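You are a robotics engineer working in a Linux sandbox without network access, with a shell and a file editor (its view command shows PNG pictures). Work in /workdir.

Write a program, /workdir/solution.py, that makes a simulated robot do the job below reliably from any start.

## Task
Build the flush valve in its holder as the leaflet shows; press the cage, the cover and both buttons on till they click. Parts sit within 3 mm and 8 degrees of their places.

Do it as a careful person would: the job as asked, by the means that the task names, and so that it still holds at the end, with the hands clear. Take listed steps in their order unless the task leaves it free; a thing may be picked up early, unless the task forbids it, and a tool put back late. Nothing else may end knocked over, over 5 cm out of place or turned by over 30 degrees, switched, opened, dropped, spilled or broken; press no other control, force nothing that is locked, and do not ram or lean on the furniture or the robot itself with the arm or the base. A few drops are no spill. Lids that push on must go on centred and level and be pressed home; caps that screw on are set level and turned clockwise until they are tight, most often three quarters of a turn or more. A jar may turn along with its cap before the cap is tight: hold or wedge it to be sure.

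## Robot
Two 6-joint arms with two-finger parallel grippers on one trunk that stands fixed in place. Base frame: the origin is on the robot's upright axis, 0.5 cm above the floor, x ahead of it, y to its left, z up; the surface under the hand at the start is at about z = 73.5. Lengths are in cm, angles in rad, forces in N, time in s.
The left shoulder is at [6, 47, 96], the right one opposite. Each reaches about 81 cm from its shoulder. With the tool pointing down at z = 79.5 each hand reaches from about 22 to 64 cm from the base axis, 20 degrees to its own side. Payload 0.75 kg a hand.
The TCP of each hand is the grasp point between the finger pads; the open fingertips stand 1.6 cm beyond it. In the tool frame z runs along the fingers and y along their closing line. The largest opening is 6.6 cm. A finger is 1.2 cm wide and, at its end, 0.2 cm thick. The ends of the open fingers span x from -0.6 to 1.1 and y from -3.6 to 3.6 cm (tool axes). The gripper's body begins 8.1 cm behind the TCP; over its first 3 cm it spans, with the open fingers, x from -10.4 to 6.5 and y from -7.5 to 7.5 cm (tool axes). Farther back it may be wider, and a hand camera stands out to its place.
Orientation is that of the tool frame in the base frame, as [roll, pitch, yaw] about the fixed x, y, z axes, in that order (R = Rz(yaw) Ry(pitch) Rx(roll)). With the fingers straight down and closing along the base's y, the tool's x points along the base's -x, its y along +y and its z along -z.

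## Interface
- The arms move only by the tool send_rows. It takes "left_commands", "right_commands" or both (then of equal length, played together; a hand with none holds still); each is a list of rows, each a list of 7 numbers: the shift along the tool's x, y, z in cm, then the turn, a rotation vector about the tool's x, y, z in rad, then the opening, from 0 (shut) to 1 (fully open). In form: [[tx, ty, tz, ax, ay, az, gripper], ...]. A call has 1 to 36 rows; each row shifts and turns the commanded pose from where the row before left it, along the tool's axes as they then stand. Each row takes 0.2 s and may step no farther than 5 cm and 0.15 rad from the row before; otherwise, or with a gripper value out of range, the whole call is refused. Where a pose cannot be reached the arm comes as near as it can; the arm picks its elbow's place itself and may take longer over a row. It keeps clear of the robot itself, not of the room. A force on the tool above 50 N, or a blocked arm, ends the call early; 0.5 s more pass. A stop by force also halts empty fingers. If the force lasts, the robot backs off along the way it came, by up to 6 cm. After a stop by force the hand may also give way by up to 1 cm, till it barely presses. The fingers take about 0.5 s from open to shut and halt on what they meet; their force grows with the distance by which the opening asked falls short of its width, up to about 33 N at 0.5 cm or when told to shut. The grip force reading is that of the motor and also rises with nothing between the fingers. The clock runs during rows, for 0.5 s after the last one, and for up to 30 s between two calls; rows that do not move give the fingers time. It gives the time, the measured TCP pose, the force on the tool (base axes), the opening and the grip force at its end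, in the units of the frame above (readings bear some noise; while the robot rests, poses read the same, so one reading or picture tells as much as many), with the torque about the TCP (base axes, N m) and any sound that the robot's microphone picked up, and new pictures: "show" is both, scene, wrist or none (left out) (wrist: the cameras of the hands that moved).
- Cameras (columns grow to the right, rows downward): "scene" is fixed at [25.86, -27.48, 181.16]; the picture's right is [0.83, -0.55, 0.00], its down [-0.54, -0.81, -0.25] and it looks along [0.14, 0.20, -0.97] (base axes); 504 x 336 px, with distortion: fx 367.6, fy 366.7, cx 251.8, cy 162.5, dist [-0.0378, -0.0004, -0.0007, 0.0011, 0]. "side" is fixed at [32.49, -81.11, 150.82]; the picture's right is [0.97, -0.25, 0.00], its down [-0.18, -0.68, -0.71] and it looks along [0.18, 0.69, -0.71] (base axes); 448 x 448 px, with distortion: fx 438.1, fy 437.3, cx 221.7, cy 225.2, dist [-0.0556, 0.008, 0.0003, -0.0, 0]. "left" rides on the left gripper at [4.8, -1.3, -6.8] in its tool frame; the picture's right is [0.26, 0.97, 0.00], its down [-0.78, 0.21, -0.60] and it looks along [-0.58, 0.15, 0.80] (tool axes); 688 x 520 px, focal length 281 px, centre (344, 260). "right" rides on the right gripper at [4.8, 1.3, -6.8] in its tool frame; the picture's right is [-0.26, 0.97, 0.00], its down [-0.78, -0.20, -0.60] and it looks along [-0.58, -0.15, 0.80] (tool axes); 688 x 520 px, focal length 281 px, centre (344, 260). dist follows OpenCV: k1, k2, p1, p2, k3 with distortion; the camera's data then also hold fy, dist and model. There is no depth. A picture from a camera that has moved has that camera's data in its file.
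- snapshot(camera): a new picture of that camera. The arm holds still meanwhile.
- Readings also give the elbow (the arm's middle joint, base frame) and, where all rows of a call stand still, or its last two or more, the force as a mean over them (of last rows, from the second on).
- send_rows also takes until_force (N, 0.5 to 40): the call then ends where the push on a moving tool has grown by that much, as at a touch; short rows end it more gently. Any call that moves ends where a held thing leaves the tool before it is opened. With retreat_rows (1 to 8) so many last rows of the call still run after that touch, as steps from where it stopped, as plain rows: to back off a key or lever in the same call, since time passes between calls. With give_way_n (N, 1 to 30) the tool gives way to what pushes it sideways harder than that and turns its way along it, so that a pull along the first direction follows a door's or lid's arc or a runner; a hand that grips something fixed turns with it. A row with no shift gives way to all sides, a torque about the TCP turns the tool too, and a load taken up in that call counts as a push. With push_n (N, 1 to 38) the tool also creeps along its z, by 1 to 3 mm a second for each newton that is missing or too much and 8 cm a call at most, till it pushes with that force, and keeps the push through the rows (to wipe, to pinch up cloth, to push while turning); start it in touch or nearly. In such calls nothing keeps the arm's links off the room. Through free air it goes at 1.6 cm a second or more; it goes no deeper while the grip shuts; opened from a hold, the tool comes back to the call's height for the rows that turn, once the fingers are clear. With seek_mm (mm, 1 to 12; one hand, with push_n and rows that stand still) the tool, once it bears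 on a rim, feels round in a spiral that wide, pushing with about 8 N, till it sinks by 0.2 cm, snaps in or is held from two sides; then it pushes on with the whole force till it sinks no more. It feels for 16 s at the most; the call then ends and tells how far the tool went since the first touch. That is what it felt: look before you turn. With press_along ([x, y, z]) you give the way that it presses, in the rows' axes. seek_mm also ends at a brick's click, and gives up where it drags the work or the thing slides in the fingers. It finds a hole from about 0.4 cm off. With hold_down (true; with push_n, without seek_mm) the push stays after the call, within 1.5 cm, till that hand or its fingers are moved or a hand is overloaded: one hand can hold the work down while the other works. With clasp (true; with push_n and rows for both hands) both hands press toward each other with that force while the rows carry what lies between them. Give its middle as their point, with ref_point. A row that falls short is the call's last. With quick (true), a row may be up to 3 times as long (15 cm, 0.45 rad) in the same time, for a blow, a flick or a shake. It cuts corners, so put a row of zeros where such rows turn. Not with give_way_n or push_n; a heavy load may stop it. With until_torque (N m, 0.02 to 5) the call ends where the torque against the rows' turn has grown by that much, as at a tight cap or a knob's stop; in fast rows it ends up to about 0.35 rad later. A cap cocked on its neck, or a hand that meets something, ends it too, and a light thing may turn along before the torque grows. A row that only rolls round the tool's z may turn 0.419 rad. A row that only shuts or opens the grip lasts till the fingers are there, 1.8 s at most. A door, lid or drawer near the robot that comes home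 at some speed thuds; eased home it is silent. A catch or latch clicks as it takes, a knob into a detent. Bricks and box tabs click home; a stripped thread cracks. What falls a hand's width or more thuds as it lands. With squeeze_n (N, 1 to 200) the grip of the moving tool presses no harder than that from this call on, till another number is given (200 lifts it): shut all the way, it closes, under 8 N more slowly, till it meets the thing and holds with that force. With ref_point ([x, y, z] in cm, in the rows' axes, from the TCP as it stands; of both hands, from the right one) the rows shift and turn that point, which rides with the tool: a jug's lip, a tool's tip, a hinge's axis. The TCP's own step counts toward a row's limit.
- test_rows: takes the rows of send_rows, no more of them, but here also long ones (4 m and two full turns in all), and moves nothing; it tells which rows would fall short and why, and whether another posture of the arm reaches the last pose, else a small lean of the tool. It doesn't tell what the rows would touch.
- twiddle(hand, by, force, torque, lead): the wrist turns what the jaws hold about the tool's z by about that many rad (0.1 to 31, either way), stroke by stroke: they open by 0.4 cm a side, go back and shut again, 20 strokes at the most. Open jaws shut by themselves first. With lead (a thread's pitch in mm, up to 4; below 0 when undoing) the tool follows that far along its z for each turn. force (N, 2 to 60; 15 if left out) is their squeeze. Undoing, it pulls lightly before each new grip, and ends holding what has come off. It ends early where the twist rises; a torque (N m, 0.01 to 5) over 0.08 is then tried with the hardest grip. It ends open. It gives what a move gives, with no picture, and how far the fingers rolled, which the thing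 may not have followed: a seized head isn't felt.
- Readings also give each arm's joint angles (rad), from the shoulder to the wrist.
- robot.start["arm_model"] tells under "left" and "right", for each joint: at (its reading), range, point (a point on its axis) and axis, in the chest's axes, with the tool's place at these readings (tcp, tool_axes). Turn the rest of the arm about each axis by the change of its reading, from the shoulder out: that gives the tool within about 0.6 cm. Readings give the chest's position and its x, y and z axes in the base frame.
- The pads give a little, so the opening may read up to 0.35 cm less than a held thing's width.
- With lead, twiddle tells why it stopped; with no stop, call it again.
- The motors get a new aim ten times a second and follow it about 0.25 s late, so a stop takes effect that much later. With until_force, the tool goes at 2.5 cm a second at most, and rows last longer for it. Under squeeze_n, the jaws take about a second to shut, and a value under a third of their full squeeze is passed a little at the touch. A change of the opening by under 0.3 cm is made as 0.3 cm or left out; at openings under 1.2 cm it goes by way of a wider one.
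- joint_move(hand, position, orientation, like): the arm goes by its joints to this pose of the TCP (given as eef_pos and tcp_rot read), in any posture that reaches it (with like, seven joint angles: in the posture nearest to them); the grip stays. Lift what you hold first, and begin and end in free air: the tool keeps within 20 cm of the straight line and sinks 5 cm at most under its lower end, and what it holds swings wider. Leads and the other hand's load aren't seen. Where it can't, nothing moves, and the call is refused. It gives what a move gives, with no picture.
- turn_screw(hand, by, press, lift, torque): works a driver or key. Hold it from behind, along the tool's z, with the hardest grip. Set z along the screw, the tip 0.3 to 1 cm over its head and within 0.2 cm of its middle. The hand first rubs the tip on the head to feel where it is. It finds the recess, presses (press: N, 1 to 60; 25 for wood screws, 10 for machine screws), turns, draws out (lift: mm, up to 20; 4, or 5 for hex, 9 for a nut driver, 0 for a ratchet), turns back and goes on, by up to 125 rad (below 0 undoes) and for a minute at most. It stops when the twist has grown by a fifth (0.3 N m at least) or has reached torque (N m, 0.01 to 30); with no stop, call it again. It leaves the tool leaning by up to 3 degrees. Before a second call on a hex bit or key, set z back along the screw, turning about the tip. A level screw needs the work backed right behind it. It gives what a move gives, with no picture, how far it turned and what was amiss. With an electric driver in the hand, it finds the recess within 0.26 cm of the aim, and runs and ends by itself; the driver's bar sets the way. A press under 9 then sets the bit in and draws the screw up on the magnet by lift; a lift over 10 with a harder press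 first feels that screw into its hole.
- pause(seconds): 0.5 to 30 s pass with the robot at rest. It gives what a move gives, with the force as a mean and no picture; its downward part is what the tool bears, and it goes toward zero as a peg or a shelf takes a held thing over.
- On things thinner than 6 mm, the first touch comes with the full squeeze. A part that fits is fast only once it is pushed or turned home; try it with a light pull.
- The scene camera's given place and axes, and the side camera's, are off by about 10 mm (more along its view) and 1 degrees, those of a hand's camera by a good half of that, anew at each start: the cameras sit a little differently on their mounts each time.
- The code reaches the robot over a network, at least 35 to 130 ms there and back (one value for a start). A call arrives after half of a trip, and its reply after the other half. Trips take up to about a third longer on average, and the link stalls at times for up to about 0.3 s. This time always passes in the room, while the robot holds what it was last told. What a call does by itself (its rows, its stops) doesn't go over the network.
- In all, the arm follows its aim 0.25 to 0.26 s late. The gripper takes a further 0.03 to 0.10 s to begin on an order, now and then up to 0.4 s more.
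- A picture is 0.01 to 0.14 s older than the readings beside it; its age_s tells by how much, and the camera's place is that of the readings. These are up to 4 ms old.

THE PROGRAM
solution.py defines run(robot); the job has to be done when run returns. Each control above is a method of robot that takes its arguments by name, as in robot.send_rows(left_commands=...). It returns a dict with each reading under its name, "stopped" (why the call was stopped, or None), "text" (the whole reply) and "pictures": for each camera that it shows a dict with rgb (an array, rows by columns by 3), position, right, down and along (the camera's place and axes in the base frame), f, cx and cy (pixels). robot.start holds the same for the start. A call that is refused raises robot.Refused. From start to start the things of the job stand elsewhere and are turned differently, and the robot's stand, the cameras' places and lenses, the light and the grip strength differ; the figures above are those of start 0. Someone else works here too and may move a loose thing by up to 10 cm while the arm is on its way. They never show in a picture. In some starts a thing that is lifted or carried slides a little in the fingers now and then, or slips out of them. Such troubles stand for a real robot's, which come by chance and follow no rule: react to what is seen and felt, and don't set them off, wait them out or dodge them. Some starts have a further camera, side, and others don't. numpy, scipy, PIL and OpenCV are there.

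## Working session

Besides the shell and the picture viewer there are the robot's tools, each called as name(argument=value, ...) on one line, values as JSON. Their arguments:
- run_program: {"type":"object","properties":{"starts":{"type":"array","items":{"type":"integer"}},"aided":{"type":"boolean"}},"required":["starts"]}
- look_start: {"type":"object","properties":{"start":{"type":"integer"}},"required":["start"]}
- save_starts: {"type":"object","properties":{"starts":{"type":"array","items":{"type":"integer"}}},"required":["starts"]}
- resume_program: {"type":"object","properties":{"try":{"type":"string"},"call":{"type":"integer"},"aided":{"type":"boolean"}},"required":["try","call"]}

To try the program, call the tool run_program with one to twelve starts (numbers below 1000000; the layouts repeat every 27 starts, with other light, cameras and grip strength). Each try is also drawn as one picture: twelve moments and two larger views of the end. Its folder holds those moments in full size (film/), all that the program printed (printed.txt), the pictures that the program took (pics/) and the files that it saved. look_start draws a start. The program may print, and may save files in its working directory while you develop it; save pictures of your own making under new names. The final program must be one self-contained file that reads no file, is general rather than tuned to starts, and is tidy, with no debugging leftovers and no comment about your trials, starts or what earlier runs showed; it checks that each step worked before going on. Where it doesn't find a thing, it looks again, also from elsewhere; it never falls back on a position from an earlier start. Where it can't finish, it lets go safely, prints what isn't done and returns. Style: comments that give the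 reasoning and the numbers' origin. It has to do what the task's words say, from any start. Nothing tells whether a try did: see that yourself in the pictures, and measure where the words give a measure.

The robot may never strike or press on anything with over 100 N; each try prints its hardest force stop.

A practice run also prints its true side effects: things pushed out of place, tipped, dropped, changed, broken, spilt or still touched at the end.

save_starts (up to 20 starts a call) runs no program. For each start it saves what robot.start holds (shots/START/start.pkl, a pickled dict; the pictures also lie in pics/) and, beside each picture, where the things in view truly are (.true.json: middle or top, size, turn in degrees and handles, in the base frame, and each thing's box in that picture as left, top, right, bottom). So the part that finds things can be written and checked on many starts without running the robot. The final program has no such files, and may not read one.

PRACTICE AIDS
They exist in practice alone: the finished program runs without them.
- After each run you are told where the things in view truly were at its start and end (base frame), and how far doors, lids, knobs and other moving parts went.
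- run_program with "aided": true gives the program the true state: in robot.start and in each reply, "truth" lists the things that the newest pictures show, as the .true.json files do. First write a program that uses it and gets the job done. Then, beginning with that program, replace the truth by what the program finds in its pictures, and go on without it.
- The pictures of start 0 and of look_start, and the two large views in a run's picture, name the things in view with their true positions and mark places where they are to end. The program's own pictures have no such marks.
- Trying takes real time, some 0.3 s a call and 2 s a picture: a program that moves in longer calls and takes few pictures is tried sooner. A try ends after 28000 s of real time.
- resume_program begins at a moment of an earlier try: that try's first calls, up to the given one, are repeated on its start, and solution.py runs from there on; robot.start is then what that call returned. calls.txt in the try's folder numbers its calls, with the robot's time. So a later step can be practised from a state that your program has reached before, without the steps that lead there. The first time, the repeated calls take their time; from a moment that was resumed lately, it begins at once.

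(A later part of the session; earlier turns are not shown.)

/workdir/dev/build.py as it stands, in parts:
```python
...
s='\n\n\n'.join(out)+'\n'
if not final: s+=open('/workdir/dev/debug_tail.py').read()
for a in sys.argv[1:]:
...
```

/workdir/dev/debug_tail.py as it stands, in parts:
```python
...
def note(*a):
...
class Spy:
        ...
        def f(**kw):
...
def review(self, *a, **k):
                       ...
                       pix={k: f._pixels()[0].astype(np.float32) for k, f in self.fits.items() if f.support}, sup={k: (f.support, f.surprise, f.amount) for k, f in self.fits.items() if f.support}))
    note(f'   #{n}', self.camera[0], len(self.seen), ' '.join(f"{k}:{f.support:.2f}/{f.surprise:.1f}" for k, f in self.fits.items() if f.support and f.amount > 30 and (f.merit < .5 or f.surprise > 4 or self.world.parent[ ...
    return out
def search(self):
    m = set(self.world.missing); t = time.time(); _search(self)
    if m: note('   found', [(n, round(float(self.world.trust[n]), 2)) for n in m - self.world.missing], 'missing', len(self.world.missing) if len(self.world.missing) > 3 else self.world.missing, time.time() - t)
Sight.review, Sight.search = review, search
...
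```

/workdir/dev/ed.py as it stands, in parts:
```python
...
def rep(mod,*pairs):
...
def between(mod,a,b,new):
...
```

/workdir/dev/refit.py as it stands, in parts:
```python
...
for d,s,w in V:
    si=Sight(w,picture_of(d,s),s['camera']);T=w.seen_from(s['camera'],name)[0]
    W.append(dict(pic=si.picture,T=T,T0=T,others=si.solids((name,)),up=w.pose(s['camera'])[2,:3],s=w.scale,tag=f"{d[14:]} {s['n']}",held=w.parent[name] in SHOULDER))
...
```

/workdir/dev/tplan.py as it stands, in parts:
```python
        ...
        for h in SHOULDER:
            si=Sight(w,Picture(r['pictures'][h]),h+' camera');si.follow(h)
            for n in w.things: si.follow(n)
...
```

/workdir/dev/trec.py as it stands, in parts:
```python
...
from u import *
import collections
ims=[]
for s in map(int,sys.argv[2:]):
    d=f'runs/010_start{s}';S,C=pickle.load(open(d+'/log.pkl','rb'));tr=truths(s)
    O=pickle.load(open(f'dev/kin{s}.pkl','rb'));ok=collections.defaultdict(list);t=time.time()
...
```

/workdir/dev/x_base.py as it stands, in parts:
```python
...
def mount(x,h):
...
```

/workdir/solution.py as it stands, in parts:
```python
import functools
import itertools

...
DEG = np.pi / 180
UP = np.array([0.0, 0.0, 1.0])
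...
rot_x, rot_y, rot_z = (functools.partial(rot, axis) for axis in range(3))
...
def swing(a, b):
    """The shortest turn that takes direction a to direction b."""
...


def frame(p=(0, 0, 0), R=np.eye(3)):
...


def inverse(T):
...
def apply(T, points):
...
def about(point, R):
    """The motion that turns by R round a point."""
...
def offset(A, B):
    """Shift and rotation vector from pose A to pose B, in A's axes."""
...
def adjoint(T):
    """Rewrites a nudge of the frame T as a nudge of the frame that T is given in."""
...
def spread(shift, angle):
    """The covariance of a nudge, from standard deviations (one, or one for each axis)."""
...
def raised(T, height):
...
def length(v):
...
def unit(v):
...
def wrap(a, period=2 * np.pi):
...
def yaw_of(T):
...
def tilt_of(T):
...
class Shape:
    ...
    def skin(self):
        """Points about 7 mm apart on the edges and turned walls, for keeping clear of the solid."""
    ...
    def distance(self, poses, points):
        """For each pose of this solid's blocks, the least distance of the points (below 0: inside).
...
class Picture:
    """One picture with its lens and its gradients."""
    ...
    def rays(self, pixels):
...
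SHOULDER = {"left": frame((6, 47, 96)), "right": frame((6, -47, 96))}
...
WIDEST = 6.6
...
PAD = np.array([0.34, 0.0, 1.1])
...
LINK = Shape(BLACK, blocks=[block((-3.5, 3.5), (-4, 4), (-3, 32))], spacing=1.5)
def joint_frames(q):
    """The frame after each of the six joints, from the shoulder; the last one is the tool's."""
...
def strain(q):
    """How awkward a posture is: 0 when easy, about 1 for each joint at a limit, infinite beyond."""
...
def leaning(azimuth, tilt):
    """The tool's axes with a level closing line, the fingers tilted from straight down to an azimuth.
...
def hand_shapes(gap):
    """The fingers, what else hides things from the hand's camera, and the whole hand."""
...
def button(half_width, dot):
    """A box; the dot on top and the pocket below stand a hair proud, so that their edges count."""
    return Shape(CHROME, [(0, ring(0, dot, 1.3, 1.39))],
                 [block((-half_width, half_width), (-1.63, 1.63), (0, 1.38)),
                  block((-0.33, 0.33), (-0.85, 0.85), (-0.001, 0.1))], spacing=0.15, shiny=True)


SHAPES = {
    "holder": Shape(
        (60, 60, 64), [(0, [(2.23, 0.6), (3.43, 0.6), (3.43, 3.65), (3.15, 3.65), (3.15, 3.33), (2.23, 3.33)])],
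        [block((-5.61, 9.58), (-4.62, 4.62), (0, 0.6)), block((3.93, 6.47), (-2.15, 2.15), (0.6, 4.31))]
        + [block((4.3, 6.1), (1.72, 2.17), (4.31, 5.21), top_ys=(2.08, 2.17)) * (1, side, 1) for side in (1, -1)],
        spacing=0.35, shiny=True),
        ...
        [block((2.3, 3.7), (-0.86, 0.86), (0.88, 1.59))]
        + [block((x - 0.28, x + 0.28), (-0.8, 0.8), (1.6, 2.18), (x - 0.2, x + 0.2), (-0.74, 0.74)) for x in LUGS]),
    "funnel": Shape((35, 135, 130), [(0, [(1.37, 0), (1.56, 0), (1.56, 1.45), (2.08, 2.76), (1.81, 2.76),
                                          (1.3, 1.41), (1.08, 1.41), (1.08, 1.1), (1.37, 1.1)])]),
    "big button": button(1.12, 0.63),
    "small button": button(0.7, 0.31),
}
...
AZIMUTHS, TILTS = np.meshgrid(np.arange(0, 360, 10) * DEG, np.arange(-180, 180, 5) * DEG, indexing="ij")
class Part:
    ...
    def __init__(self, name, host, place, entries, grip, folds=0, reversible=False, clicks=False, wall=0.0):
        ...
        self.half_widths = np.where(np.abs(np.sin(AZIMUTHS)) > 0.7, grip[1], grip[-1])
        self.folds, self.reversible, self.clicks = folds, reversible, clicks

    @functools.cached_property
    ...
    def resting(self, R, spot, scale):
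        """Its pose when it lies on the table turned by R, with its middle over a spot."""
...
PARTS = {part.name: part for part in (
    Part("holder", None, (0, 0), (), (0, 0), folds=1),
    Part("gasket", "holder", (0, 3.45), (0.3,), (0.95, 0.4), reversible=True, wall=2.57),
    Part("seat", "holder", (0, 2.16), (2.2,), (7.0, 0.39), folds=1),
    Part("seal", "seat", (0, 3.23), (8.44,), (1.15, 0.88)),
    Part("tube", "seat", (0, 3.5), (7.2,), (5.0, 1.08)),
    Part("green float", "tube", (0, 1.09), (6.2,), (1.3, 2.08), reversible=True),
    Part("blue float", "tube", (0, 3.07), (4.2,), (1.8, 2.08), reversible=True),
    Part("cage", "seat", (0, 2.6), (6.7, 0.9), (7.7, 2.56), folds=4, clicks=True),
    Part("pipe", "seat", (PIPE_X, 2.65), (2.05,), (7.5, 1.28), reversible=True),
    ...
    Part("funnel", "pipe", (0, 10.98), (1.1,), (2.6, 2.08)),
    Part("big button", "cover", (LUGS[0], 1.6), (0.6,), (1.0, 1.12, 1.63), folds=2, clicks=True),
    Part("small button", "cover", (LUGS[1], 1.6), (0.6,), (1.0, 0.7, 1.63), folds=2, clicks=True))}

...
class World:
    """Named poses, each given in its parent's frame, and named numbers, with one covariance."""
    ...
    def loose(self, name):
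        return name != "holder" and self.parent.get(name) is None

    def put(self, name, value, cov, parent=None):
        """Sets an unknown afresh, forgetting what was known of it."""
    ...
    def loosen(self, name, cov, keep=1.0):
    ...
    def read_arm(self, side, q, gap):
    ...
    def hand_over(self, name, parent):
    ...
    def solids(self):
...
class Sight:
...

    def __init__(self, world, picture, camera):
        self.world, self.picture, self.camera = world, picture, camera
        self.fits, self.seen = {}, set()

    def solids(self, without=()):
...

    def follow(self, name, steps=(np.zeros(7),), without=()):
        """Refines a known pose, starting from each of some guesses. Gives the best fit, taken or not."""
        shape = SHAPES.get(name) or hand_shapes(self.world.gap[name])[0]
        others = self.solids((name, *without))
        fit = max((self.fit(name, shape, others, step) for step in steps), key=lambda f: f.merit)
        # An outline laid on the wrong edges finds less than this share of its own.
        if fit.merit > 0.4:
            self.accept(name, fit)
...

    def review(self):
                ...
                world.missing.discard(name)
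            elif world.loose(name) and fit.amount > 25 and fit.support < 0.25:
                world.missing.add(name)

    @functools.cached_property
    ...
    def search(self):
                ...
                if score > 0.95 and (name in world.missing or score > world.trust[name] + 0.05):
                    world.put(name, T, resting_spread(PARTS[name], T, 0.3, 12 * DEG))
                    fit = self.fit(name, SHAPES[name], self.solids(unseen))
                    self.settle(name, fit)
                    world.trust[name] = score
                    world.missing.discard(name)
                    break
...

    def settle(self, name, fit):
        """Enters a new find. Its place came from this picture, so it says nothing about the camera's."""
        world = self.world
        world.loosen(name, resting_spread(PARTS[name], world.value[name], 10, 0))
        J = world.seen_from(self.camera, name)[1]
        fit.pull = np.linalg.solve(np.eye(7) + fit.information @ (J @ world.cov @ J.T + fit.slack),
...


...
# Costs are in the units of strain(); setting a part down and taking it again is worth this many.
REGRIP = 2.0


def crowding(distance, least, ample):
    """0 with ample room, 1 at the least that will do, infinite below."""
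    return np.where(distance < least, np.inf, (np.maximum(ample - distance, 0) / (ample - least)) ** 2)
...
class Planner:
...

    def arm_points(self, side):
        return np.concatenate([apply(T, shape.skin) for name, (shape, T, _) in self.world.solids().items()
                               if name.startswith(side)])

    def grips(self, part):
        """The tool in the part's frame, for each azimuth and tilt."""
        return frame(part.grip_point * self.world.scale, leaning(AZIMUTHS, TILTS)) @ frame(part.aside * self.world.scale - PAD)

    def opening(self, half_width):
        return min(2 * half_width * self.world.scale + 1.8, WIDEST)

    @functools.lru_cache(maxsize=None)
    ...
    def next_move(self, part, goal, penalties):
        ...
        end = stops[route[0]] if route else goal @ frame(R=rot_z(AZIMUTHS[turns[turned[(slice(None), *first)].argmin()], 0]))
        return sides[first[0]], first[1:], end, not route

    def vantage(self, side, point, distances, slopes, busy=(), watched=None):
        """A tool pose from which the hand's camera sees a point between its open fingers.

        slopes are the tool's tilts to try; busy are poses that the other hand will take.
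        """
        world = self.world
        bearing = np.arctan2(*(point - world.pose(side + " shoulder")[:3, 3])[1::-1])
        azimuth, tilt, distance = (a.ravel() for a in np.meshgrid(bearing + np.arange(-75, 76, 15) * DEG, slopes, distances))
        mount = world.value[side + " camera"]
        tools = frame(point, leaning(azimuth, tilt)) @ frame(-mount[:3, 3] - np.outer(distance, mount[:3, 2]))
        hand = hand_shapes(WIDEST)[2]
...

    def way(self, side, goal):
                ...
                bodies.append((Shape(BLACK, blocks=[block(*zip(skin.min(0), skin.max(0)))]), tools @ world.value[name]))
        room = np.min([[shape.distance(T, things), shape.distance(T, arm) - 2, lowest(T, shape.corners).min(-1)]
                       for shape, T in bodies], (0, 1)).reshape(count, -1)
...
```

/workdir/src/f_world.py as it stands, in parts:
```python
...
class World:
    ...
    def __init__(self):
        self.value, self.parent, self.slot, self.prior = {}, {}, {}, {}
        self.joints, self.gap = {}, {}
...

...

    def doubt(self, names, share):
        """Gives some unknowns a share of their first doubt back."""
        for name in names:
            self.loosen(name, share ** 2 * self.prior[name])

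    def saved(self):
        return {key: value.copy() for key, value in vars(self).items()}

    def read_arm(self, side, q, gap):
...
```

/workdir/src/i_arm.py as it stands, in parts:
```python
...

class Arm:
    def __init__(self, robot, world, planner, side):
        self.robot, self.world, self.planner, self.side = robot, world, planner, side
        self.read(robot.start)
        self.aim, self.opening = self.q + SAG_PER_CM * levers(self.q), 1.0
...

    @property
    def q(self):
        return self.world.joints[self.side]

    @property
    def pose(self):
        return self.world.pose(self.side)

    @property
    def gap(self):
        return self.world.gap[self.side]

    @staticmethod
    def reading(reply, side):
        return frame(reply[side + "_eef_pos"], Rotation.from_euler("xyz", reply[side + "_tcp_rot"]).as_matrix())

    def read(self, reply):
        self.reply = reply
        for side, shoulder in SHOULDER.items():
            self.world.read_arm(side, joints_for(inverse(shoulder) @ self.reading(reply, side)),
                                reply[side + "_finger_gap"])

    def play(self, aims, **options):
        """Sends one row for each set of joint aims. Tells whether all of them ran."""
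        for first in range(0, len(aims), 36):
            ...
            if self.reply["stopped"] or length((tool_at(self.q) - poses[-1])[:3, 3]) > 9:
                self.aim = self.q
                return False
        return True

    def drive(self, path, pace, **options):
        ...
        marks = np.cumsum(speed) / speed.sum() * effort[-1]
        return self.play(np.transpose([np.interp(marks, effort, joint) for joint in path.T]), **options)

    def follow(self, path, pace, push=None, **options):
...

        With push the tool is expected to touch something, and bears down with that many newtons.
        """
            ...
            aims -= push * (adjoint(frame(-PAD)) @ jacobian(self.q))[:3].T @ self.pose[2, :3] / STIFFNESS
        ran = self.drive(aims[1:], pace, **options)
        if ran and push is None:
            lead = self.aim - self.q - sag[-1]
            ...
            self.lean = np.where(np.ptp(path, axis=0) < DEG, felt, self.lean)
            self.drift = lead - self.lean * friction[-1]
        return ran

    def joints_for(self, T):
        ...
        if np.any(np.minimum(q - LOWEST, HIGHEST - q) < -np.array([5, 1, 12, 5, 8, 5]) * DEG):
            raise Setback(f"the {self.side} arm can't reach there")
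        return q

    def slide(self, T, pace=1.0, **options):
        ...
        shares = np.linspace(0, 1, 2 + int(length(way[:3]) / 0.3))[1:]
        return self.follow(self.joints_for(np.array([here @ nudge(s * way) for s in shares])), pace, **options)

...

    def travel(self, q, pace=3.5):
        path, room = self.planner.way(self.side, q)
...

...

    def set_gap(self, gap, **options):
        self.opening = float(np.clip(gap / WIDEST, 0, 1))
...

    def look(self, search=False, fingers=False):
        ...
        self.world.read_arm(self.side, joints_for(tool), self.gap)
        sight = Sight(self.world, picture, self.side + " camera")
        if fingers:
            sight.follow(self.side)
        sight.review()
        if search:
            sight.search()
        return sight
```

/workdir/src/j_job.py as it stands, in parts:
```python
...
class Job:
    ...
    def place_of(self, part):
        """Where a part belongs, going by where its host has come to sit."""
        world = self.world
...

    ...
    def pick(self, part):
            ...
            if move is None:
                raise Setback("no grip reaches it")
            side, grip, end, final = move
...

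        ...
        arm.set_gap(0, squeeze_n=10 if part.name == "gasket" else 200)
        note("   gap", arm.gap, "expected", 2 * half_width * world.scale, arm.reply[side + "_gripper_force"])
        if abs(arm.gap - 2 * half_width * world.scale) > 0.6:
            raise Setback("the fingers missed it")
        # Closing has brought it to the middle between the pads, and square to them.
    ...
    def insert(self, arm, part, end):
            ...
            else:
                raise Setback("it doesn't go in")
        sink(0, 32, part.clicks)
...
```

```bash
cd /workdir && cp -r src /tmp/src_009 && git init -q 2>/dev/null; rm src/j_job.py && cat > src/j_scout.py <<'E'
from i_arm import *  #DEV


# ---------------------------------------------------------------------------
# Finding the parts with the hands' cameras.
# ---------------------------------------------------------------------------
# Tool places 30 cm over the table (x, and y to the arm's own side) with the azimuth toward
# the middle and the tilt, in degrees. The first four cover what an arm can reach, and
# differ enough in posture to tell its joints' errors apart.
LOOKOUTS = ((33, 17, 48, 25), (36, 38, -8, 14), (48, 16, 15, 15), (25, 24, 5, 0),
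            (50, 40, 75, 20), (22, 46, 5, 0), (26, 8, 75, 0), (53, 44, -5, 15))


class Scout:
    def __init__(self, world, planner, arms):
        self.world, self.planner, self.arms = world, planner, arms

    def lookouts(self, rows):
        for x, y, azimuth, tilt in rows:
            for side, arm in self.arms.items():
                outward = np.sign(SHOULDER[side][1, 3])
                yield arm, frame((x, outward * y, 30), leaning(-outward * azimuth * DEG, tilt * DEG))

    def survey(self, start):
        """Finds the parts and, from how they shift between the views, the errors of arms and cameras."""
        world = self.world
        sights = [Sight(world, Picture(start["pictures"][side]), side) for side in SHOULDER]
        for sight in sights:
            sight.read(search=True, fingers=True)
        for arm, T in self.lookouts(LOOKOUTS[:4]):
            # The fingers show how the camera is mounted, best at more than one opening.
            arm.opening = 0.4 if len(sights) < 4 else 1.0
            arm.move_to(T)
            sights.append(arm.look(search=True, fingers=True))
        # The first pictures were read with arms that were some degrees off, so all are read again.
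        for search in (True, False):
            world.start_over()
            for sight in sights:
                sight.again().read(search, fingers=True)
        self.planner.table = [world.pose(name)[:2, 3] for name in world.things + list(SHOULDER)]

    def closer(self, point, distance):
        """Views of a spot on the table from each arm that can give one, the nearer arm first."""
        for side in sorted(SHOULDER, key=lambda s: length(SHOULDER[s][:3, 3] - point)):
            T = self.planner.vantage(side, point * (1, 1, 0), BESIDE_FINGERS, (distance, distance + 6), (10, 0, 20, 30))
            if T is not None:
                yield self.arms[side], T

    def viewpoints(self, names, riddles):
        """Round where the parts last were, then over the whole table, then close at what was left unexplained."""
        for name in names & set(self.world.things):
            yield from self.closer(self.world.pose(name)[:3, 3], 28)
        yield from self.lookouts(LOOKOUTS[::-1])
        spots = np.reshape(riddles, (-1, 3))
        for _ in range(4):
            if len(spots):
                near = length(spots[:, None] - spots) < 5
                near = near[near.sum(1).argmax()]
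                yield from self.closer(spots[near].mean(0), 22)
                spots = spots[~near]

    def find(self, names):
        """Looks from one place after another until none of these parts is missing; tells whether so."""
        riddles = []
        for arm, T in self.viewpoints(names & self.world.missing, riddles):
            if not names & self.world.missing:
                break
            with contextlib.suppress(Blocked):
                arm.opening = 1.0
                arm.move_to(T)
                riddles += arm.look(search=True).riddles
        return not names & self.world.missing
E
cat > src/k_fit.py <<'E'
from j_scout import *  #DEV


# ---------------------------------------------------------------------------
# Putting one held part in its place, with the other hand's camera watching.
# ---------------------------------------------------------------------------
# Push fits take up to about 28 N; the robot stops itself at 50 N.
HARDEST_PUSH = 36


def place_of(world, part):
    """Where a part belongs, going by where its host has come to sit."""
    T = world.pose(part.host) @ frame(part.place * world.scale)
    # The cage has no direction of its own: the cover takes it from the pipe's top.
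    if part.name == "cover":
        ahead = apply(inverse(T) @ world.pose("pipe"), SHAPES["pipe"].height * world.scale * UP)
        T = T @ frame(R=rot_z(np.arctan2(ahead[1], ahead[0])))
    return T


def misfit(world, part):
    """Shift and turn from a part's place to where it is."""
    T = world.pose(part.name)
    return offset(part.turned_like(place_of(world, part), T), T)


def jostle(world):
    """The seat only lies on its gasket, so a touch may shift and rock it with all that it carries."""
    if world.parent.get("seat") == "holder":
        A = adjoint(frame(2.2 * UP))
        world.loosen("seat", A @ spread((0.05, 0.05, 0.01), 0.5 * DEG) @ A.T)


class Fitting:
    def __init__(self, arm, part):
        self.arm, self.watcher, self.part, self.world = arm, arm.other, part, arm.world
        self.entries = np.array(part.entries) * self.world.scale
        self.take_aim()

    def take_aim(self):
        """Fixes the goal on the holder, so that it doesn't follow a host that the hand pushes aside."""
        self.goal = inverse(self.world.pose("holder")) @ place_of(self.world, self.part)

    @property
    def height(self):
        return misfit(self.world, self.part)[2]

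    def tool_for(self, height):
        world, part = self.world, self.part
        goal = part.turned_like(world.pose("holder") @ self.goal, world.pose(part.name))
        return goal @ frame(height * UP) @ inverse(world.value[part.name])

    def look(self, shift, angle):
        e0 = misfit(self.world, self.part)  #DEV
        self.arm.check_hold(shift, angle)
        self.watcher.look()
        note("error", *(e / np.repeat([.1, DEG], 3) for e in (e0, misfit(self.world, self.part))))  #DEV

    def bring(self, end, threaded):
        """Brings the watcher to its post and, unless it is on its way in already, the part over its place."""
        world, part, arm, watcher = self.world, self.part, self.arm, self.watcher
        entry = self.entries[0]
        busy = [raised(end, h) @ inverse(world.value[part.name]) for h in (entry, 0, entry + 2.5, entry + 6.5)]
        post = arm.planner.vantage(
            watcher.side, end[:3, 3] + UP * 0.6 * entry + 0.4 * part.grip_point, UP, (16, 19, 22, 26), (30, 40, 20, 10),
            busy + [backed_off(busy[1])], apply(raised(end, entry), part.shape.skin[::3]))
        watcher.opening = 1.0
        early = post is not None and arm.planner.arm_gaps(watcher.side, watcher.joints_for(post)).min() > 6
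        if early:
            watcher.move_to(post)
        if not threaded:
            arm.move_to(busy[2], margin=3 if early else 10)
        if post is not None and not early:
            if arm.planner.arm_gaps(watcher.side, watcher.joints_for(post)).min() < 3:
                watcher.park()
            with contextlib.suppress(Blocked):
                watcher.move_to(post)
        self.look(0.1, 2 * DEG)
        self.take_aim()

    def sink(self, done, floor, most):
        """Lowers the part toward a height until done(push), pushing harder as long as it sticks."""
        arm, push = self.arm, 0
        for _ in range(40):
            if done(push):
                return True
            before = self.height
            step = np.clip(before - floor, 0.1, 1.2 if push else 2.5)
            arm.slide(self.tool_for(before - step), 0.25 + 0.2 * step, push=push)
            note("sink", round(push), misfit(self.world, self.part) / np.repeat([.1, DEG], 3), arm.reply[arm.side + "_force"], arm.gap)  #DEV
            # A soft arm that lags behind its aim also bears sideways, so the lag is turned into a straight push.
            lag = step - (before - self.height)
            if lag > min(0.7 * step, 0.4):
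                if push >= most:
                    return done(push)
                push = min(push + 4, most)
        return False

    def enter(self, entry):
        """Gets the part past one lead-in."""
        arm, world, part = self.arm, self.world, self.part
        inside = max(entry - 0.5, 0.2)

        def entered(push):
            return self.height < inside

        for attempt in range(5):
            if entered(0):
                return
            foot = world.value[part.name][:3, 3]
            if self.height < entry + 1:
                arm.slide(raised(arm.pose, entry + 1.3 - self.height))
                jostle(world)
            arm.slide(self.tool_for(entry + 0.8))
            arm.settle(self.tool_for(entry + 0.7), foot, 0.15)
            self.look(0.03, 0.7 * DEG)
            self.take_aim()
            arm.settle(self.tool_for(entry + 0.35), foot, 0.08)
            if self.sink(entered, inside - 0.15, 4):
                return
            # Stuck: either on a rim, or centred in a tight fit, which wants a firm push.
            jostle(world)
            self.look(0.1, 2 * DEG)
            centred = length(misfit(world, part)[:2]) < 0.08 + 0.03 * attempt
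            if centred and self.sink(entered, inside - 0.05, HARDEST_PUSH):
                jostle(world)
                self.look(0.15, 3 * DEG)
        if not entered(0):
            raise Setback("it doesn't go in")

    def press_home(self):
        part, arm = self.part, self.arm

        def home(push):
            return arm.clicked if part.clicks else self.height < 0.06 + 0.008 * min(push, 16)

        done = self.sink(home, -0.1, HARDEST_PUSH)
        arm.slide(arm.pose, push=0)
        jostle(self.world)
        return done

    def run(self, end, threaded):
        self.bring(end, threaded)
        for entry in self.entries:
            self.enter(entry)
        self.press_home()
        self.look(0.1, 2 * DEG)
E
cat > src/l_job.py <<'E'
from k_fit import *  #DEV


# ---------------------------------------------------------------------------
# The job: fetch, fit, check; after a setback, look afresh and go on.
# ---------------------------------------------------------------------------
class Job:
    def __init__(self, robot):
        self.robot, self.world = robot, World()
        self.planner = Planner(self.world)
        self.arms = {}
        for side in SHOULDER:
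            self.arms[side] = Arm(robot, self.planner, self.arms, side)
        self.scout = Scout(self.world, self.planner, self.arms)
        self.clicked, self.fitted = set(), set()
        self.penalties = collections.defaultdict(lambda: np.zeros((len(SHOULDER), *TILTS.shape)))

    def sits_right(self, part):
        """The task allows 3 mm and 8 degrees; a little of that is kept for the measurement."""
        if self.world.parent[part.name] != part.carrier or part.clicks and part.name not in self.clicked:
            return False
        error = misfit(self.world, part)
        return length(error[:3]) < 0.27 and length(error[3:]) < 7 * DEG

    def approach(self, part):
        """Plans a grip and brings the open hand before the part, until a close look agrees with the plan."""
        world, planner = self.world, self.planner
        for _ in range(6):
            if not self.scout.find({part.name}):
                raise Setback("it is nowhere to be seen")
            move = planner.next_move(part, place_of(world, part), self.penalties[part.name])
            if move is None:
                raise Setback("no grip reaches it")
            arm, before = self.arms[move.side], world.pose(part.name)
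            arm.opening = planner.opening(part.half_widths[move.grip]) / WIDEST
            arm.move_to(backed_off(before @ planner.grips(part)[move.grip], 1.2))
            sight = arm.look(search=True)
            if world.loose(part.name):
                sight.confirm(part)
            change = offset(before, part.turned_like(world.pose(part.name), before))
            if part.name not in world.missing and length(change * (1, 1, 1, 5, 5, 5)) < 1.2:
                return arm, move
            note("moved", part.name in world.missing, change)  #DEV
        raise Setback("it doesn't show clearly")

    def pick(self, arm, part, grip):
        world = self.world
        hold, width = self.planner.grips(part)[grip], 2 * part.half_widths[grip] * world.scale
        start = world.pose(part.name)

        def target():
            return part.turned_like(world.pose(part.name), start) @ hold

        arm.slide(backed_off(target(), 0.45), 1.5)
        arm.settle(backed_off(target(), 0.4), within=0.2)
        arm.slide(target(), 0.6)
        arm.look()
        if part.name in world.missing or length(offset(arm.pose, target())[:3]) > 1:
            arm.slide(backed_off(arm.pose), 1.2)
            raise Setback("it isn't between the fingers")
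        arm.settle(target(), within=0.12)
        # Rubber is held lightly; 200 lifts the limit.
        arm.set_gap(0, squeeze_n=10 if part.wall else 200)
        note("gap", arm.gap, "expected", width, arm.reply[arm.side + "_gripper_force"])  #DEV
        if abs(arm.gap - width + 0.1) > 0.4:
            arm.set_gap(width + 1.8)
            arm.slide(backed_off(arm.pose), 1.2)
            world.missing.add(part.name)
            raise Setback("the fingers missed it")
        # Closing has brought it to the middle between the pads, and square to them.
        held = inverse(arm.pose) @ target() @ inverse(hold)
        point = apply(held @ hold, PAD)
        across = held[:3, :3] @ hold[:3, 1] if part.boxy else unit((0, 1, 0) - held[1, 2] * held[:3, 2])
        held = frame((0, -point[1], 0)) @ about(point, swing(across, (0, 1, 0))) @ held
        world.put(part.name, held, np.zeros((6, 6)), arm.side)
        arm.clicked = part.name in self.clicked

    def set_down(self, arm, part, T):
        """Puts a held part on the table at the pose T."""
        world = self.world
        arm.move_to(raised(T, 4) @ inverse(world.value[part.name]))
        arm.check_hold(0.1, 2 * DEG)
        tool = part.turned_like(T, world.pose(part.name)) @ inverse(world.value[part.name])
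        arm.slide(raised(tool, 0.7))
        arm.settle(raised(tool, 0.5), within=0.2)
        arm.slide(raised(tool, -0.1), 0.3, push=1)
        arm.let_go(None)
        world.put(part.name, T, resting_spread(part, T, 0.4, 6 * DEG))

    def spot_on_valve(self, arm, part, heights):
        """Looks for a part that was let go at these heights over its place; else it is missing."""
        world = self.world
        T = inverse(world.pose(part.carrier)) @ part.turned_like(place_of(world, part), world.pose(part.name))
        doubt = spread((0.08, 0.08, 0.2), (1.5 * DEG, 1.5 * DEG, 3 * DEG))
        world.put(part.name, T @ frame(heights[0] * UP), doubt, part.carrier)
        jostle(world)
        sights = [a.look() for a in (arm.other, arm)]
        if not any(part.name in sight.seen or sight.choose(part.name, T @ frame(np.outer(heights, UP)), doubt)
                   for sight in sights):
            world.hand_over(part.name, None)
            world.missing.add(part.name)
        note("placed", [part.name in s.seen for s in sights], misfit(world, part) / np.repeat([.1, DEG], 3))  #DEV

    def advance(self, part):
        """Takes a part once, and fits it or sets it down for a better grip."""
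        world = self.world
        arm, move = self.approach(part)
        error = misfit(world, part)
        threaded = length(error[:2]) < 1.5 and not world.loose(part.name)
        self.pick(arm, part, move.grip)
        if not threaded:
            arm.slide(raised(arm.pose, 3.5))
        arm.check_hold(0.12, 3 * DEG)
        if not move.final:
            return self.set_down(arm, part, move.end)
        try:
            Fitting(arm, part).run(move.end, threaded)
        finally:
            if arm.clicked:
                self.clicked.add(part.name)
        height = misfit(world, part)[2]
        arm.let_go(part.carrier)
        self.spot_on_valve(arm, part, (height, 0))

    def recover(self, part):
        """Empties both hands: what is over its place stays there, anything else goes back on the table."""
        world = self.world
        for arm in self.arms.values():
            if arm.held:
                error = misfit(world, part)
                threaded = length(error[:2]) < 1.5 and error[2] < part.entries[0] * world.scale - 0.3
                if arm.gap > 0.3 and not threaded:
                    arm.slide(raised(arm.pose, 2))
                    return self.set_down(arm, part, self.planner.refuge(arm.side, part))
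                arm.let_go(None)
                if length(error[:2]) < 1.5:
                    self.spot_on_valve(arm, part, np.arange(0, max(error[2], 0) + 0.3, 0.5))
                else:
                    world.missing.add(part.name)

    def complete(self, part):
        """Works on one part until it sits right; tells whether it does."""
        for _ in range(9):
            try:
                self.recover(part)
                if self.sits_right(part):
                    return True
                self.advance(part)
            except (Setback, self.robot.Refused) as setback:
                print(f"{part.name}: {setback}")
                note("SETBACK", part.name, setback)  #DEV
        return self.sits_right(part)

    def build(self):
        """Gives the parts that aren't fitted."""
        steps = list(PARTS.values())[1:]
        self.scout.survey(self.robot.start)
        self.scout.find(set(PARTS))
        while steps and "holder" not in self.world.missing:
            note("==", steps[0].name)  #DEV
            if not self.complete(steps[0]):
                with contextlib.suppress(Setback):
                    self.recover(steps[0])
                break
            steps.pop(0)
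        for arm in self.arms.values():
            arm.park()
        return steps


def run(robot):
    left = Job(robot).build()
    print("Not fitted: " + ", ".join(part.name for part in left) if left else "The valve is built.")
E
cat > /tmp/e4.py <<'E'
from ed import *
rep('a_','import functools\n','import collections\nimport contextlib\nimport functools\n')
rep('e_','''        self.folds, self.reversible, self.clicks = folds, reversible, clicks
''','''        self.folds, self.reversible, self.clicks, self.wall = folds, reversible, clicks, wall
        self.carrier = "holder" if host == "holder" else "seat"

    def turned_like(self, T, other):
        """The pose T, turned as near to another as leaves the part looking the same."""
        yaw = yaw_of(inverse(T) @ other)
        return T @ frame(R=rot_z(yaw - (wrap(yaw, 2 * np.pi / self.folds) if self.folds else 0)))
''','(0, 3.23), (8.44,)','(0, 3.31), (8.44,)','(0, 3.5), (7.2,)','(0, 3.66), (7.05,)','(6.7, 0.9)','(6.9, 0.9)',
'button(1.12, 0.63)','button(1.17, 0.63)','button(0.7, 0.31)','button(0.73, 0.31)','(-1.63, 1.63)','(-1.67, 1.67)','(1.0, 1.12, 1.63)','(1.0, 1.17, 1.67)','(1.0, 0.7, 1.63)','(1.0, 0.73, 1.67)','(1.6, 2.18)','(1.6, 2.25)')
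rep('f_','''    def doubt(self, names, share):
        """Gives some unknowns a share of their first doubt back."""
        for name in names:
            self.loosen(name, share ** 2 * self.prior[name])

    def saved(self):
        return {key: value.copy() for key, value in vars(self).items()}
''','''    def start_over(self):
        """Keeps all values, but is only twice as sure of each as when it was first set."""
        for name, cov in self.prior.items():
            self.loosen(name, cov / 4, keep=0)
''','self.parent.get(name) is None','self.parent[name] is None','self.value, self.parent, self.slot, self.prior = {}, {}, {}, {}','self.value, self.parent, self.slot, self.prior = {}, dict.fromkeys(PARTS), {}, {}')
rep('k_','world.parent.get("seat")','world.parent["seat"]')
rep('g_','''    def __init__(self, world, picture, camera):
        self.world, self.picture, self.camera = world, picture, camera
        self.fits, self.seen = {}, set()
''','''    def __init__(self, world, picture, side):
        self.world, self.picture, self.side, self.camera = world, picture, side, side + " camera"
        self.readings = [(side, world.joints[side], world.gap[side]) for side in SHOULDER]
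        self.fits, self.seen, self.riddles = {}, set(), []

    def again(self):
        """Takes the world's arms back to the moment of this picture, to read it anew."""
        for reading in self.readings:
            self.world.read_arm(*reading)
        return Sight(self.world, self.picture, self.side)

    def read(self, search=False, fingers=False):
        if fingers:
            # The mount is least sure along the view, where an error isn't a mere shift of the outline.
            along = self.world.value[self.camera][:3, 2]
            self.follow(self.side, [np.r_[along * depth, 0, 0, 0, 0] for depth in (0, -0.8, 0.8)])
        self.review()
        if search:
            self.search()
''',
'def follow(self, name, steps=(np.zeros(7),), without=()):','def follow(self, name, steps=(np.zeros(7),)):','self.solids((name, *without))','self.solids({name} | self.world.missing)',
'''        # An outline laid on the wrong edges finds less than this share of its own.
        if fit.merit > 0.4:''','''        # An outline laid on the wrong edges seldom finds 0.4 of its own; the right ones give 0.6 to 0.9.
        if fit.merit > (0.6 if name in self.world.missing else 0.4):''',
'''            elif world.loose(name) and fit.amount > 25 and fit.support < 0.25:
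                world.missing.add(name)
''','''            elif world.loose(name) and fit.amount > 40 and fit.support < 0.25 and length(fit.solid[1][:3, 3]) < 45:
                world.missing.add(name)

    def choose(self, name, values, doubt):
        """Tries a part at each of some poses in its parent and takes the best, if it shows clearly."""
        world, others, merits = self.world, self.solids({name} | self.world.missing), []
        for T in values:
            world.put("guess", T, doubt, world.parent[name])
            merits.append(self.fit("guess", SHAPES[name], others).merit)
        note("choose", name, np.array(merits) * 10)  #DEV
        if max(merits) > 0.5:
            world.put(name, values[np.argmax(merits)], doubt, world.parent[name])
            self.follow(name)
        return max(merits) > 0.5

    def confirm(self, part):
        """A close look before a loose part is taken. From afar, buttons and their faces are easily mixed up."""
        world = self.world
        if part.boxy and part.name not in world.missing:
            T = world.pose(part.name)
            level = T[:3, np.abs(T[2, :3]).argmin()]
            rivals = []
            for rest, yaw in itertools.product(part.rests, np.arctan2(level[1], level[0]) + np.arange(4) * 90 * DEG):
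                rival = part.resting(rot_z(yaw) @ rest, apply(T, part.shape.middle * world.scale), world.scale)
                if length(offset(T, part.turned_like(rival, T))[3:]) > 0.5:
                    world.put("guess", rival, resting_spread(part, rival, 0.3, 8 * DEG))
                    rivals.append((self.fit("guess", part.shape, self.solids({part.name} | world.missing)).merit, rival))
            merit, rival = max(rivals, key=lambda pair: pair[0])
            note("confirm", self.fits[part.name].merit, merit, tilt_of(T) / DEG, tilt_of(rival) / DEG)  #DEV
            if merit > self.fits[part.name].merit + 0.02:
                self.enter(part.name, rival, world.missing)
        if self.fits[part.name].merit < 0.45 and self.fits[part.name].amount > 40:
            world.missing.add(part.name)
''',
'''                    world.put(name, T, resting_spread(PARTS[name], T, 0.3, 12 * DEG))
                    fit = self.fit(name, SHAPES[name], self.solids(unseen))
                    self.settle(name, fit)
''','''                    self.enter(name, T, unseen)
''','''                    break
            else:
                return
''','''                    break
                spots = self.ground[1][blob]
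                self.riddles.append(spots[length(spots - world.pose(self.camera)[:3, 3]).argmin()])
            else:
                return
''','''    def settle(self, name, fit):''','''    def enter(self, name, T, unseen):''',
'''        world.loosen(name, resting_spread(PARTS[name], world.value[name], 10, 0))
''','''        world.put(name, T, resting_spread(PARTS[name], T, 0.3, 12 * DEG))
        fit = self.fit(name, SHAPES[name], self.solids({name, *unseen}))
        world.put(name, T, resting_spread(PARTS[name], T, 1.2, 12 * DEG))
        world.loosen(name, resting_spread(PARTS[name], T, 10, 0))
''')
rep('h_','REGRIP = 2.0\n','''REGRIP = 2.0
# The line of sight, in a hand's camera, through the half of its picture that the fingers leave free.
BESIDE_FINGERS = unit(np.array([0, -0.42, 1]))
Move = collections.namedtuple("Move", "side grip end final")
''','return sides[first[0]], first[1:], end, not route','''return Move(sides[first[0]], first[1:], end, not route)

    def refuge(self, side, part):
        """Where on the table a hand can put the part that it holds; upright if that can be done."""
        world, hand = self.world, hand_shapes(self.world.gap[side] + 1.8)[2]
        poses = np.array([part.resting(rot_z(yaw) @ rest @ rot_z(spin), spot, world.scale)
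                          for spot in self.free_spots(part) for rest in part.rests
                          for yaw in np.arange(12) * 30 * DEG for spin in part.spins])
        tools = poses @ inverse(world.value[part.name])
        room = np.minimum(hand.distance(tools, self.obstacles()), lowest(tools, hand.corners).min(-1) + 0.4)
        costs = strain(world.joints_for(side, tools)) + crowding(room, 0.4, 2.5) + 3 * tilt_of(poses)
        return poses[costs.argmin()]''',
'def vantage(self, side, point, distances, slopes, busy=(), watched=None):','def vantage(self, side, point, ray, distances, slopes, busy=(), watched=None):',
'''sees a point between its open fingers.

        slopes are the tool's tilts to try; busy''','''sees a point along one of its rays.

        slopes are the tool's tilts to try, in degrees; busy''',
'        bearing = np.arctan2(*(point','        slopes = np.multiply(slopes, DEG)\n        bearing = np.arctan2(*(point',
'np.outer(distance, mount[:3, 2])','np.outer(distance, mount[:3, :3] @ ray)',
'''    def arm_points(self, side):
        return np.concatenate([apply(T, shape.skin) for name, (shape, T, _) in self.world.solids().items()
                               if name.startswith(side)])
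''','''    def arm_points(self, side):
        return np.concatenate([apply(T, shape.skin) for name, (shape, T, _) in self.world.solids().items()
                               if name.startswith(side) or self.world.parent.get(name) == side]
                              + [apply(self.world.pose(side), hand_shapes(WIDEST)[2].corners)])

    def arm_gaps(self, side, goal):
        """How far hand and forearm stay from the other arm, at each step of the direct way to some joint angles."""
        world, other = self.world, self.arm_points(OTHER[side])
        links = [world.pose(side + " shoulder") @ F for F in joint_frames(np.linspace(world.joints[side], goal, 15))]
        return np.minimum(hand_shapes(WIDEST)[2].distance(links[5], other), LINK.distance(links[2], other))
''','shape.distance(T, arm) - 2','shape.distance(T, arm) - 1')
rep('e_','''        self.carrier =''','''        self.spins = np.linspace(0, 2 * np.pi, folds or 24, endpoint=False)
        self.carrier =''')
rep('i_','''class Arm:
    def __init__(self, robot, world, planner, side):
        self.robot, self.world, self.planner, self.side = robot, world, planner, side
''','''class Blocked(Setback):
    """A move can't be made; nothing has moved."""


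class Arm:
    def __init__(self, robot, planner, arms, side):
        self.robot, self.planner, self.arms, self.side = robot, planner, arms, side
        self.world = world = planner.world
        self.clicked = False
''','''    @staticmethod
''','''    @property
    def other(self):
        return self.arms[OTHER[self.side]]

    @property
    def held(self):
        return next((name for name in PARTS if self.world.parent[name] == self.side), None)

    @staticmethod
''','''        self.reply = reply
''','''        self.reply = reply
        self.clicked |= any(sound in str(reply.get("heard")) for sound in ("snap", "click"))
''',''' Tells whether all of them ran."""''','"""','''                self.aim = self.q
                return False
        return True
''','''                self.aim, self.lean, self.drift = self.q, np.zeros(6), np.zeros(6)
                raise Setback(f"the {self.side} arm was stopped ({self.reply['stopped']})")
''','return self.play(np.transpose','self.play(np.transpose','ran = self.drive','self.drive','if ran and push is None','if push is None','        return ran\n','',
'''            self.drift = lead - self.lean * friction[-1]''','''            # Each move also has a scatter of its own, so only half of what is seen is put down to drift.
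            self.drift += 0.5 * (lead - self.lean * friction[-1] - self.drift)''',
'return self.follow(self.joints_for(np','self.follow(self.joints_for(np','raise Setback(f"the {self.side} arm can\'t reach there")','raise Blocked(f"the {self.side} arm can\'t reach there")','tries=6','tries=5',
'''        sight = Sight(self.world, picture, self.side + " camera")
        if fingers:
            sight.follow(self.side)
        sight.review()
        if search:
            sight.search()
        return sight
''','''        sight = Sight(self.world, picture, self.side)
        sight.read(search, fingers)
        return sight

    def check_hold(self, shift, angle):
        """Sees how the held part sits. It may have slid between the pads and pivoted round their closing line."""
        world, name = self.world, self.held
        if self.gap < 0.3:
            raise Setback("it has left the fingers")
        before = world.value[name]
        A = adjoint(inverse(before) @ frame(PAD))
        world.loosen(name, A @ spread((shift, shift / 3, shift), (angle / 2, angle, angle / 2)) @ A.T)
        sight = self.look()
        if sight.fits[name].merit < 0.5:
            world.put(name, before, A @ spread((0.3, 0.05, 0.3), (2 * DEG, 12 * DEG, 2 * DEG)) @ A.T, self.side)
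            fit = sight.follow(name, [np.r_[A @ (x, 0, z, 0, pivot * DEG, 0), 0] for pivot in (0, -12, 12, -24, 24)
                                      for x, z in ((0, 0), (0, 0.6), (0.5, 0.2), (-0.5, 0.2))])
            note("refit in hand", fit.support, fit.surprise)  #DEV
            if fit.merit <= 0.4:
                raise Setback("it doesn't show clearly in the hand")
        change = offset(before, world.value[name]) / np.repeat([.1, DEG], 3)  #DEV
        if np.abs(change).max() > 1.2: note("in hand change", change, self.gap)  #DEV

    def let_go(self, parent):
        """Opens the fingers and backs the hand away; the part rides on parent from now on."""
        self.world.hand_over(self.held, parent)
        self.set_gap(self.gap + 1.8)
        self.slide(backed_off(self.pose), 1.2)
''')
between('i_','    def travel(self','    def set_gap','''    def move_to(self, T, margin=10):
        """Goes through the air. The other arm, if idle, makes way when it is within margin of the goal."""
        q = self.joints_for(T)
        gaps = self.planner.arm_gaps(self.side, q)
        if margin and not self.other.held and (gaps.min() < 2.5 or gaps[-1] < margin):
            self.other.park()
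        path, room = self.planner.way(self.side, q)
        if room < 1.5: note("travel room", room)  #DEV
        if room < 0.2:
            raise Blocked(f"the {self.side} arm's way is blocked")
        self.follow(path, 3.0 if self.held else 4.5)

    def park(self):
        """Draws the hand back high before its own shoulder."""
        self.move_to(frame(SHOULDER[self.side][:3, 3] * (1, 0.9, 0) + (24, 0, 28), leaning(0, 5 * DEG)), margin=0)

''')
rep('/workdir/dev/debug_tail.py',"for k, f in self.fits.items() if f.support and f.amount > 30 and (f.merit < .5 or f.surprise > 4 or self.world.parent[k] in SHOULDER)","for k, f in self.fits.items() if f.support and f.amount > 30 and (f.merit < .4 or f.surprise > 4.5 or self.world.parent[k] in SHOULDER)",
"    if m: note('   found'","    if m - self.world.missing: note('   found'")
E
dev/py /tmp/e4.py; sed -i "s/Sight(\(.*\),\([a-z]*\)\['camera'\])/Sight(\1,\2['camera'][:-7])/; s/Sight(w,Picture(r\['pictures'\]\[h\]),h+' camera')/Sight(w,Picture(r['pictures'][h]),h)/" dev/trec.py dev/tcal.py dev/tplan.py; sed -i "s/si=Sight(w,picture_of(d,s),s\['camera'\])/si=Sight(w,picture_of(d,s),s['camera'][:-7])/" dev/refit.py; python3 dev/build.py; python3 -m pyflakes solution.py 2>&1 | head; printf 'runs\nshots\npics\nstart0\n__pycache__\n' > .gitignore; git add -A >/dev/null 2>&1; git -c user.name=a -c user.email=a@b commit -qm wip
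```

```text
1946 lines
python3.13: No module named pyflakesbash: git: command not found
```

run_program(starts=[10,0,5,1], aided=true)

```text
start 10: the program ran to its end; ended at 946 s after 540 calls; force stops 0; side effects: none; picture: runs/011_start10/film.png
truly, at the start (base frame, cm): tank gasket middle [53.1, 17.9, 74.8], turned -178.0 degrees; valve seat middle [34.2, 15.4, 80.3], turned -152.0 degrees; valve seal middle [63.0, 36.0, 74.9], turned -24.0 degrees; lift tube middle [49.6, 28.6, 78.1], turned 56.0 degrees; green float middle [36.1, 5.4, 75.3], turned 43.0 degrees; blue float middle [40.4, 26.9, 75.7], turned 168.0 degrees; overflow pipe middle [45.0, -24.7, 80.5], turned -119.0 degrees; overflow funnel middle [58.9, 0.7, 75.7], turned -168.0 degrees; valve cage middle [62.6, -12.7, 76.9], turned 158.0 degrees; top cover middle [53.3, -27.4, 75.4], turned -90.0 degrees; big button middle [47.8, -12.9, 75.0], turned -34.0 degrees; small button middle [53.9, -13.7, 75.0], turned -74.0 degrees
truly, at the end (base frame, cm): tank gasket middle [48.3, 0.4, 78.7], turned 148.0 degrees; valve seat middle [48.7, -1.5, 84.1], turned -79.0 degrees; valve seal middle [63.0, 36.0, 74.9], turned -24.0 degrees; lift tube middle [49.6, 28.6, 78.1], turned 56.0 degrees; green float middle [36.1, 5.4, 75.3], turned 43.0 degrees; blue float middle [40.4, 26.9, 75.7], turned 168.0 degrees; overflow pipe middle [45.0, -24.7, 80.5], turned -119.0 degrees; overflow funnel middle [58.9, 0.7, 75.7], turned -168.0 degrees; valve cage middle [62.6, -12.7, 76.9], turned 158.0 degrees; top cover middle [53.3, -27.4, 75.4], turned -90.0 degrees; big button middle [47.8, -12.9, 75.0], turned -34.0 degrees; small button middle [53.9, -13.7, 75.0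], turned -74.0 degrees
seat: it doesn't show clearly in the hand
seat: it is nowhere to be seen
seat: it is nowhere to be seen
seat: it is nowhere to be seen
seat: it is nowhere to be seen
seat: it is nowhere to be seen
seat: it is nowhere to be seen
seat: it is nowhere to be seen
seat: it is nowhere to be seen
Not fitted: seat, seal, tube, green float, blue float, cage, pipe, cover, funnel, big button, small button
540 sim 945.90 real 751.52 pictures 246

start 0: the program ran to its end; ended at 288 s after 167 calls; force stops 0; side effects: none; picture: runs/011_start0/film.png
truly, at the start (base frame, cm): tank gasket middle [37.9, 27.3, 74.0], turned -77.0 degrees; valve seat middle [33.5, -11.0, 79.5], turned -29.0 degrees; valve seal middle [21.2, 15.6, 74.1], turned -152.0 degrees; lift tube middle [48.9, 18.6, 77.3], turned -138.0 degrees; green float middle [43.7, 4.5, 74.5], turned -172.0 degrees; blue float middle [61.9, 26.2, 74.9], turned -7.0 degrees; overflow pipe middle [66.4, -23.4, 79.7], turned -99.0 degrees; overflow funnel middle [39.2, -47.0, 74.9], turned 74.0 degrees; valve cage middle [49.4, -49.3, 76.1], turned -70.0 degrees; top cover middle [45.5, -27.5, 74.7], turned -150.0 degrees; big button middle [46.3, -39.6, 74.2], turned -172.0 degrees; small button middle [40.7, -20.0, 74.2], turned 1.0 degrees
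truly, at the end (base frame, cm): tank gasket middle [49.2, -7.6, 77.5], turned -15.0 degrees; valve seat middle [49.4, -9.5, 81.7], turned -84.0 degrees; valve seal middle [21.2, 15.6, 74.1], turned -152.0 degrees; lift tube middle [48.9, 18.6, 77.3], turned -138.0 degrees; green float middle [43.7, 4.5, 74.5], turned -172.0 degrees; blue float middle [61.9, 26.2, 74.9], turned -7.0 degrees; overflow pipe middle [66.4, -23.4, 79.7], turned -99.0 degrees; overflow funnel middle [39.2, -47.0, 74.9], turned 74.0 degrees; valve cage middle [49.4, -49.3, 76.1], turned -70.0 degrees; top cover middle [45.5, -27.5, 74.7], turned -150.0 degrees; big button middle [46.3, -39.6, 74.2], turned -172.0 degrees; small button middle [40.7, -20.0, 74.2], turned 1.0 degrees
seal: it isn't between the fingers
seal: it isn't between the fingers
seal: the right arm was stopped (None)
seal: it isn't between the fingers
seal: it isn't between the fingers
seal: the right arm was stopped (None)
seal: it isn't between the fingers
seal: the right arm was stopped (None)
seal: it doesn't show clearly
Not fitted: seal, tube, green float, blue float, cage, pipe, cover, funnel, big button, small button
167 sim 287.70 real 234.97 pictures 76

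start 5: the program ran to its end; ended at 519 s after 371 calls; force stops 0; side effects: none; picture: runs/011_start5/film.png
truly, at the start (base frame, cm): tank gasket middle [56.8, 21.6, 74.7], turned 14.0 degrees; valve seat middle [32.3, 39.0, 80.1], turned 69.0 degrees; valve seal middle [55.7, 52.3, 74.8], turned 98.0 degrees; lift tube middle [50.4, 30.4, 77.9], turned 2.0 degrees; green float middle [57.5, 6.6, 75.2], turned -32.0 degrees; blue float middle [39.9, 24.8, 75.6], turned -47.0 degrees; overflow pipe middle [66.3, -11.6, 80.2], turned -102.0 degrees; overflow funnel middle [49.7, -32.9, 75.6], turned -31.0 degrees; valve cage middle [48.9, -14.2, 76.8], turned 20.0 degrees; top cover middle [25.1, -0.9, 75.4], turned -21.0 degrees; big button middle [45.8, -3.5, 74.9], turned -134.0 degrees; small button middle [63.7, -3.6, 74.9], turned 124.0 degrees
truly, at the end (base frame, cm): tank gasket middle [47.3, 9.4, 78.1], turned -27.0 degrees; valve seat middle [47.5, 7.5, 82.2], turned -85.0 degrees; valve seal middle [47.3, 9.4, 80.2], turned 53.0 degrees; lift tube middle [47.3, 9.4, 83.7], turned -81.0 degrees; green float middle [47.4, 9.4, 82.2], turned 95.0 degrees; blue float middle [47.4, 9.4, 84.6], turned -137.0 degrees; overflow pipe middle [47.8, 4.3, 85.1], turned -2.0 degrees; overflow funnel middle [49.7, -32.9, 75.6], turned -31.0 degrees; valve cage middle [47.3, 9.4, 83.6], turned -130.0 degrees; top cover middle [25.1, -0.9, 75.4], turned -21.0 degrees; big button middle [45.8, -3.5, 74.9], turned -134.0 degrees; small button middle [63.7, -3.6, 74.9], turned 124.0 degrees
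gasket: it isn't between the fingers
cover: it isn't between the fingers
cover: it isn't between the fingers
cover: it isn't between the fingers
cover: the left arm was stopped (None)
cover: it isn't between the fingers
cover: it isn't between the fingers
cover: it isn't between the fingers
cover: the left arm was stopped (None)
cover: it isn't between the fingers
Not fitted: cover, funnel, big button, small button
371 sim 518.90 real 676.41 pictures 143

start 1: the simulator could not run this start; take another
```

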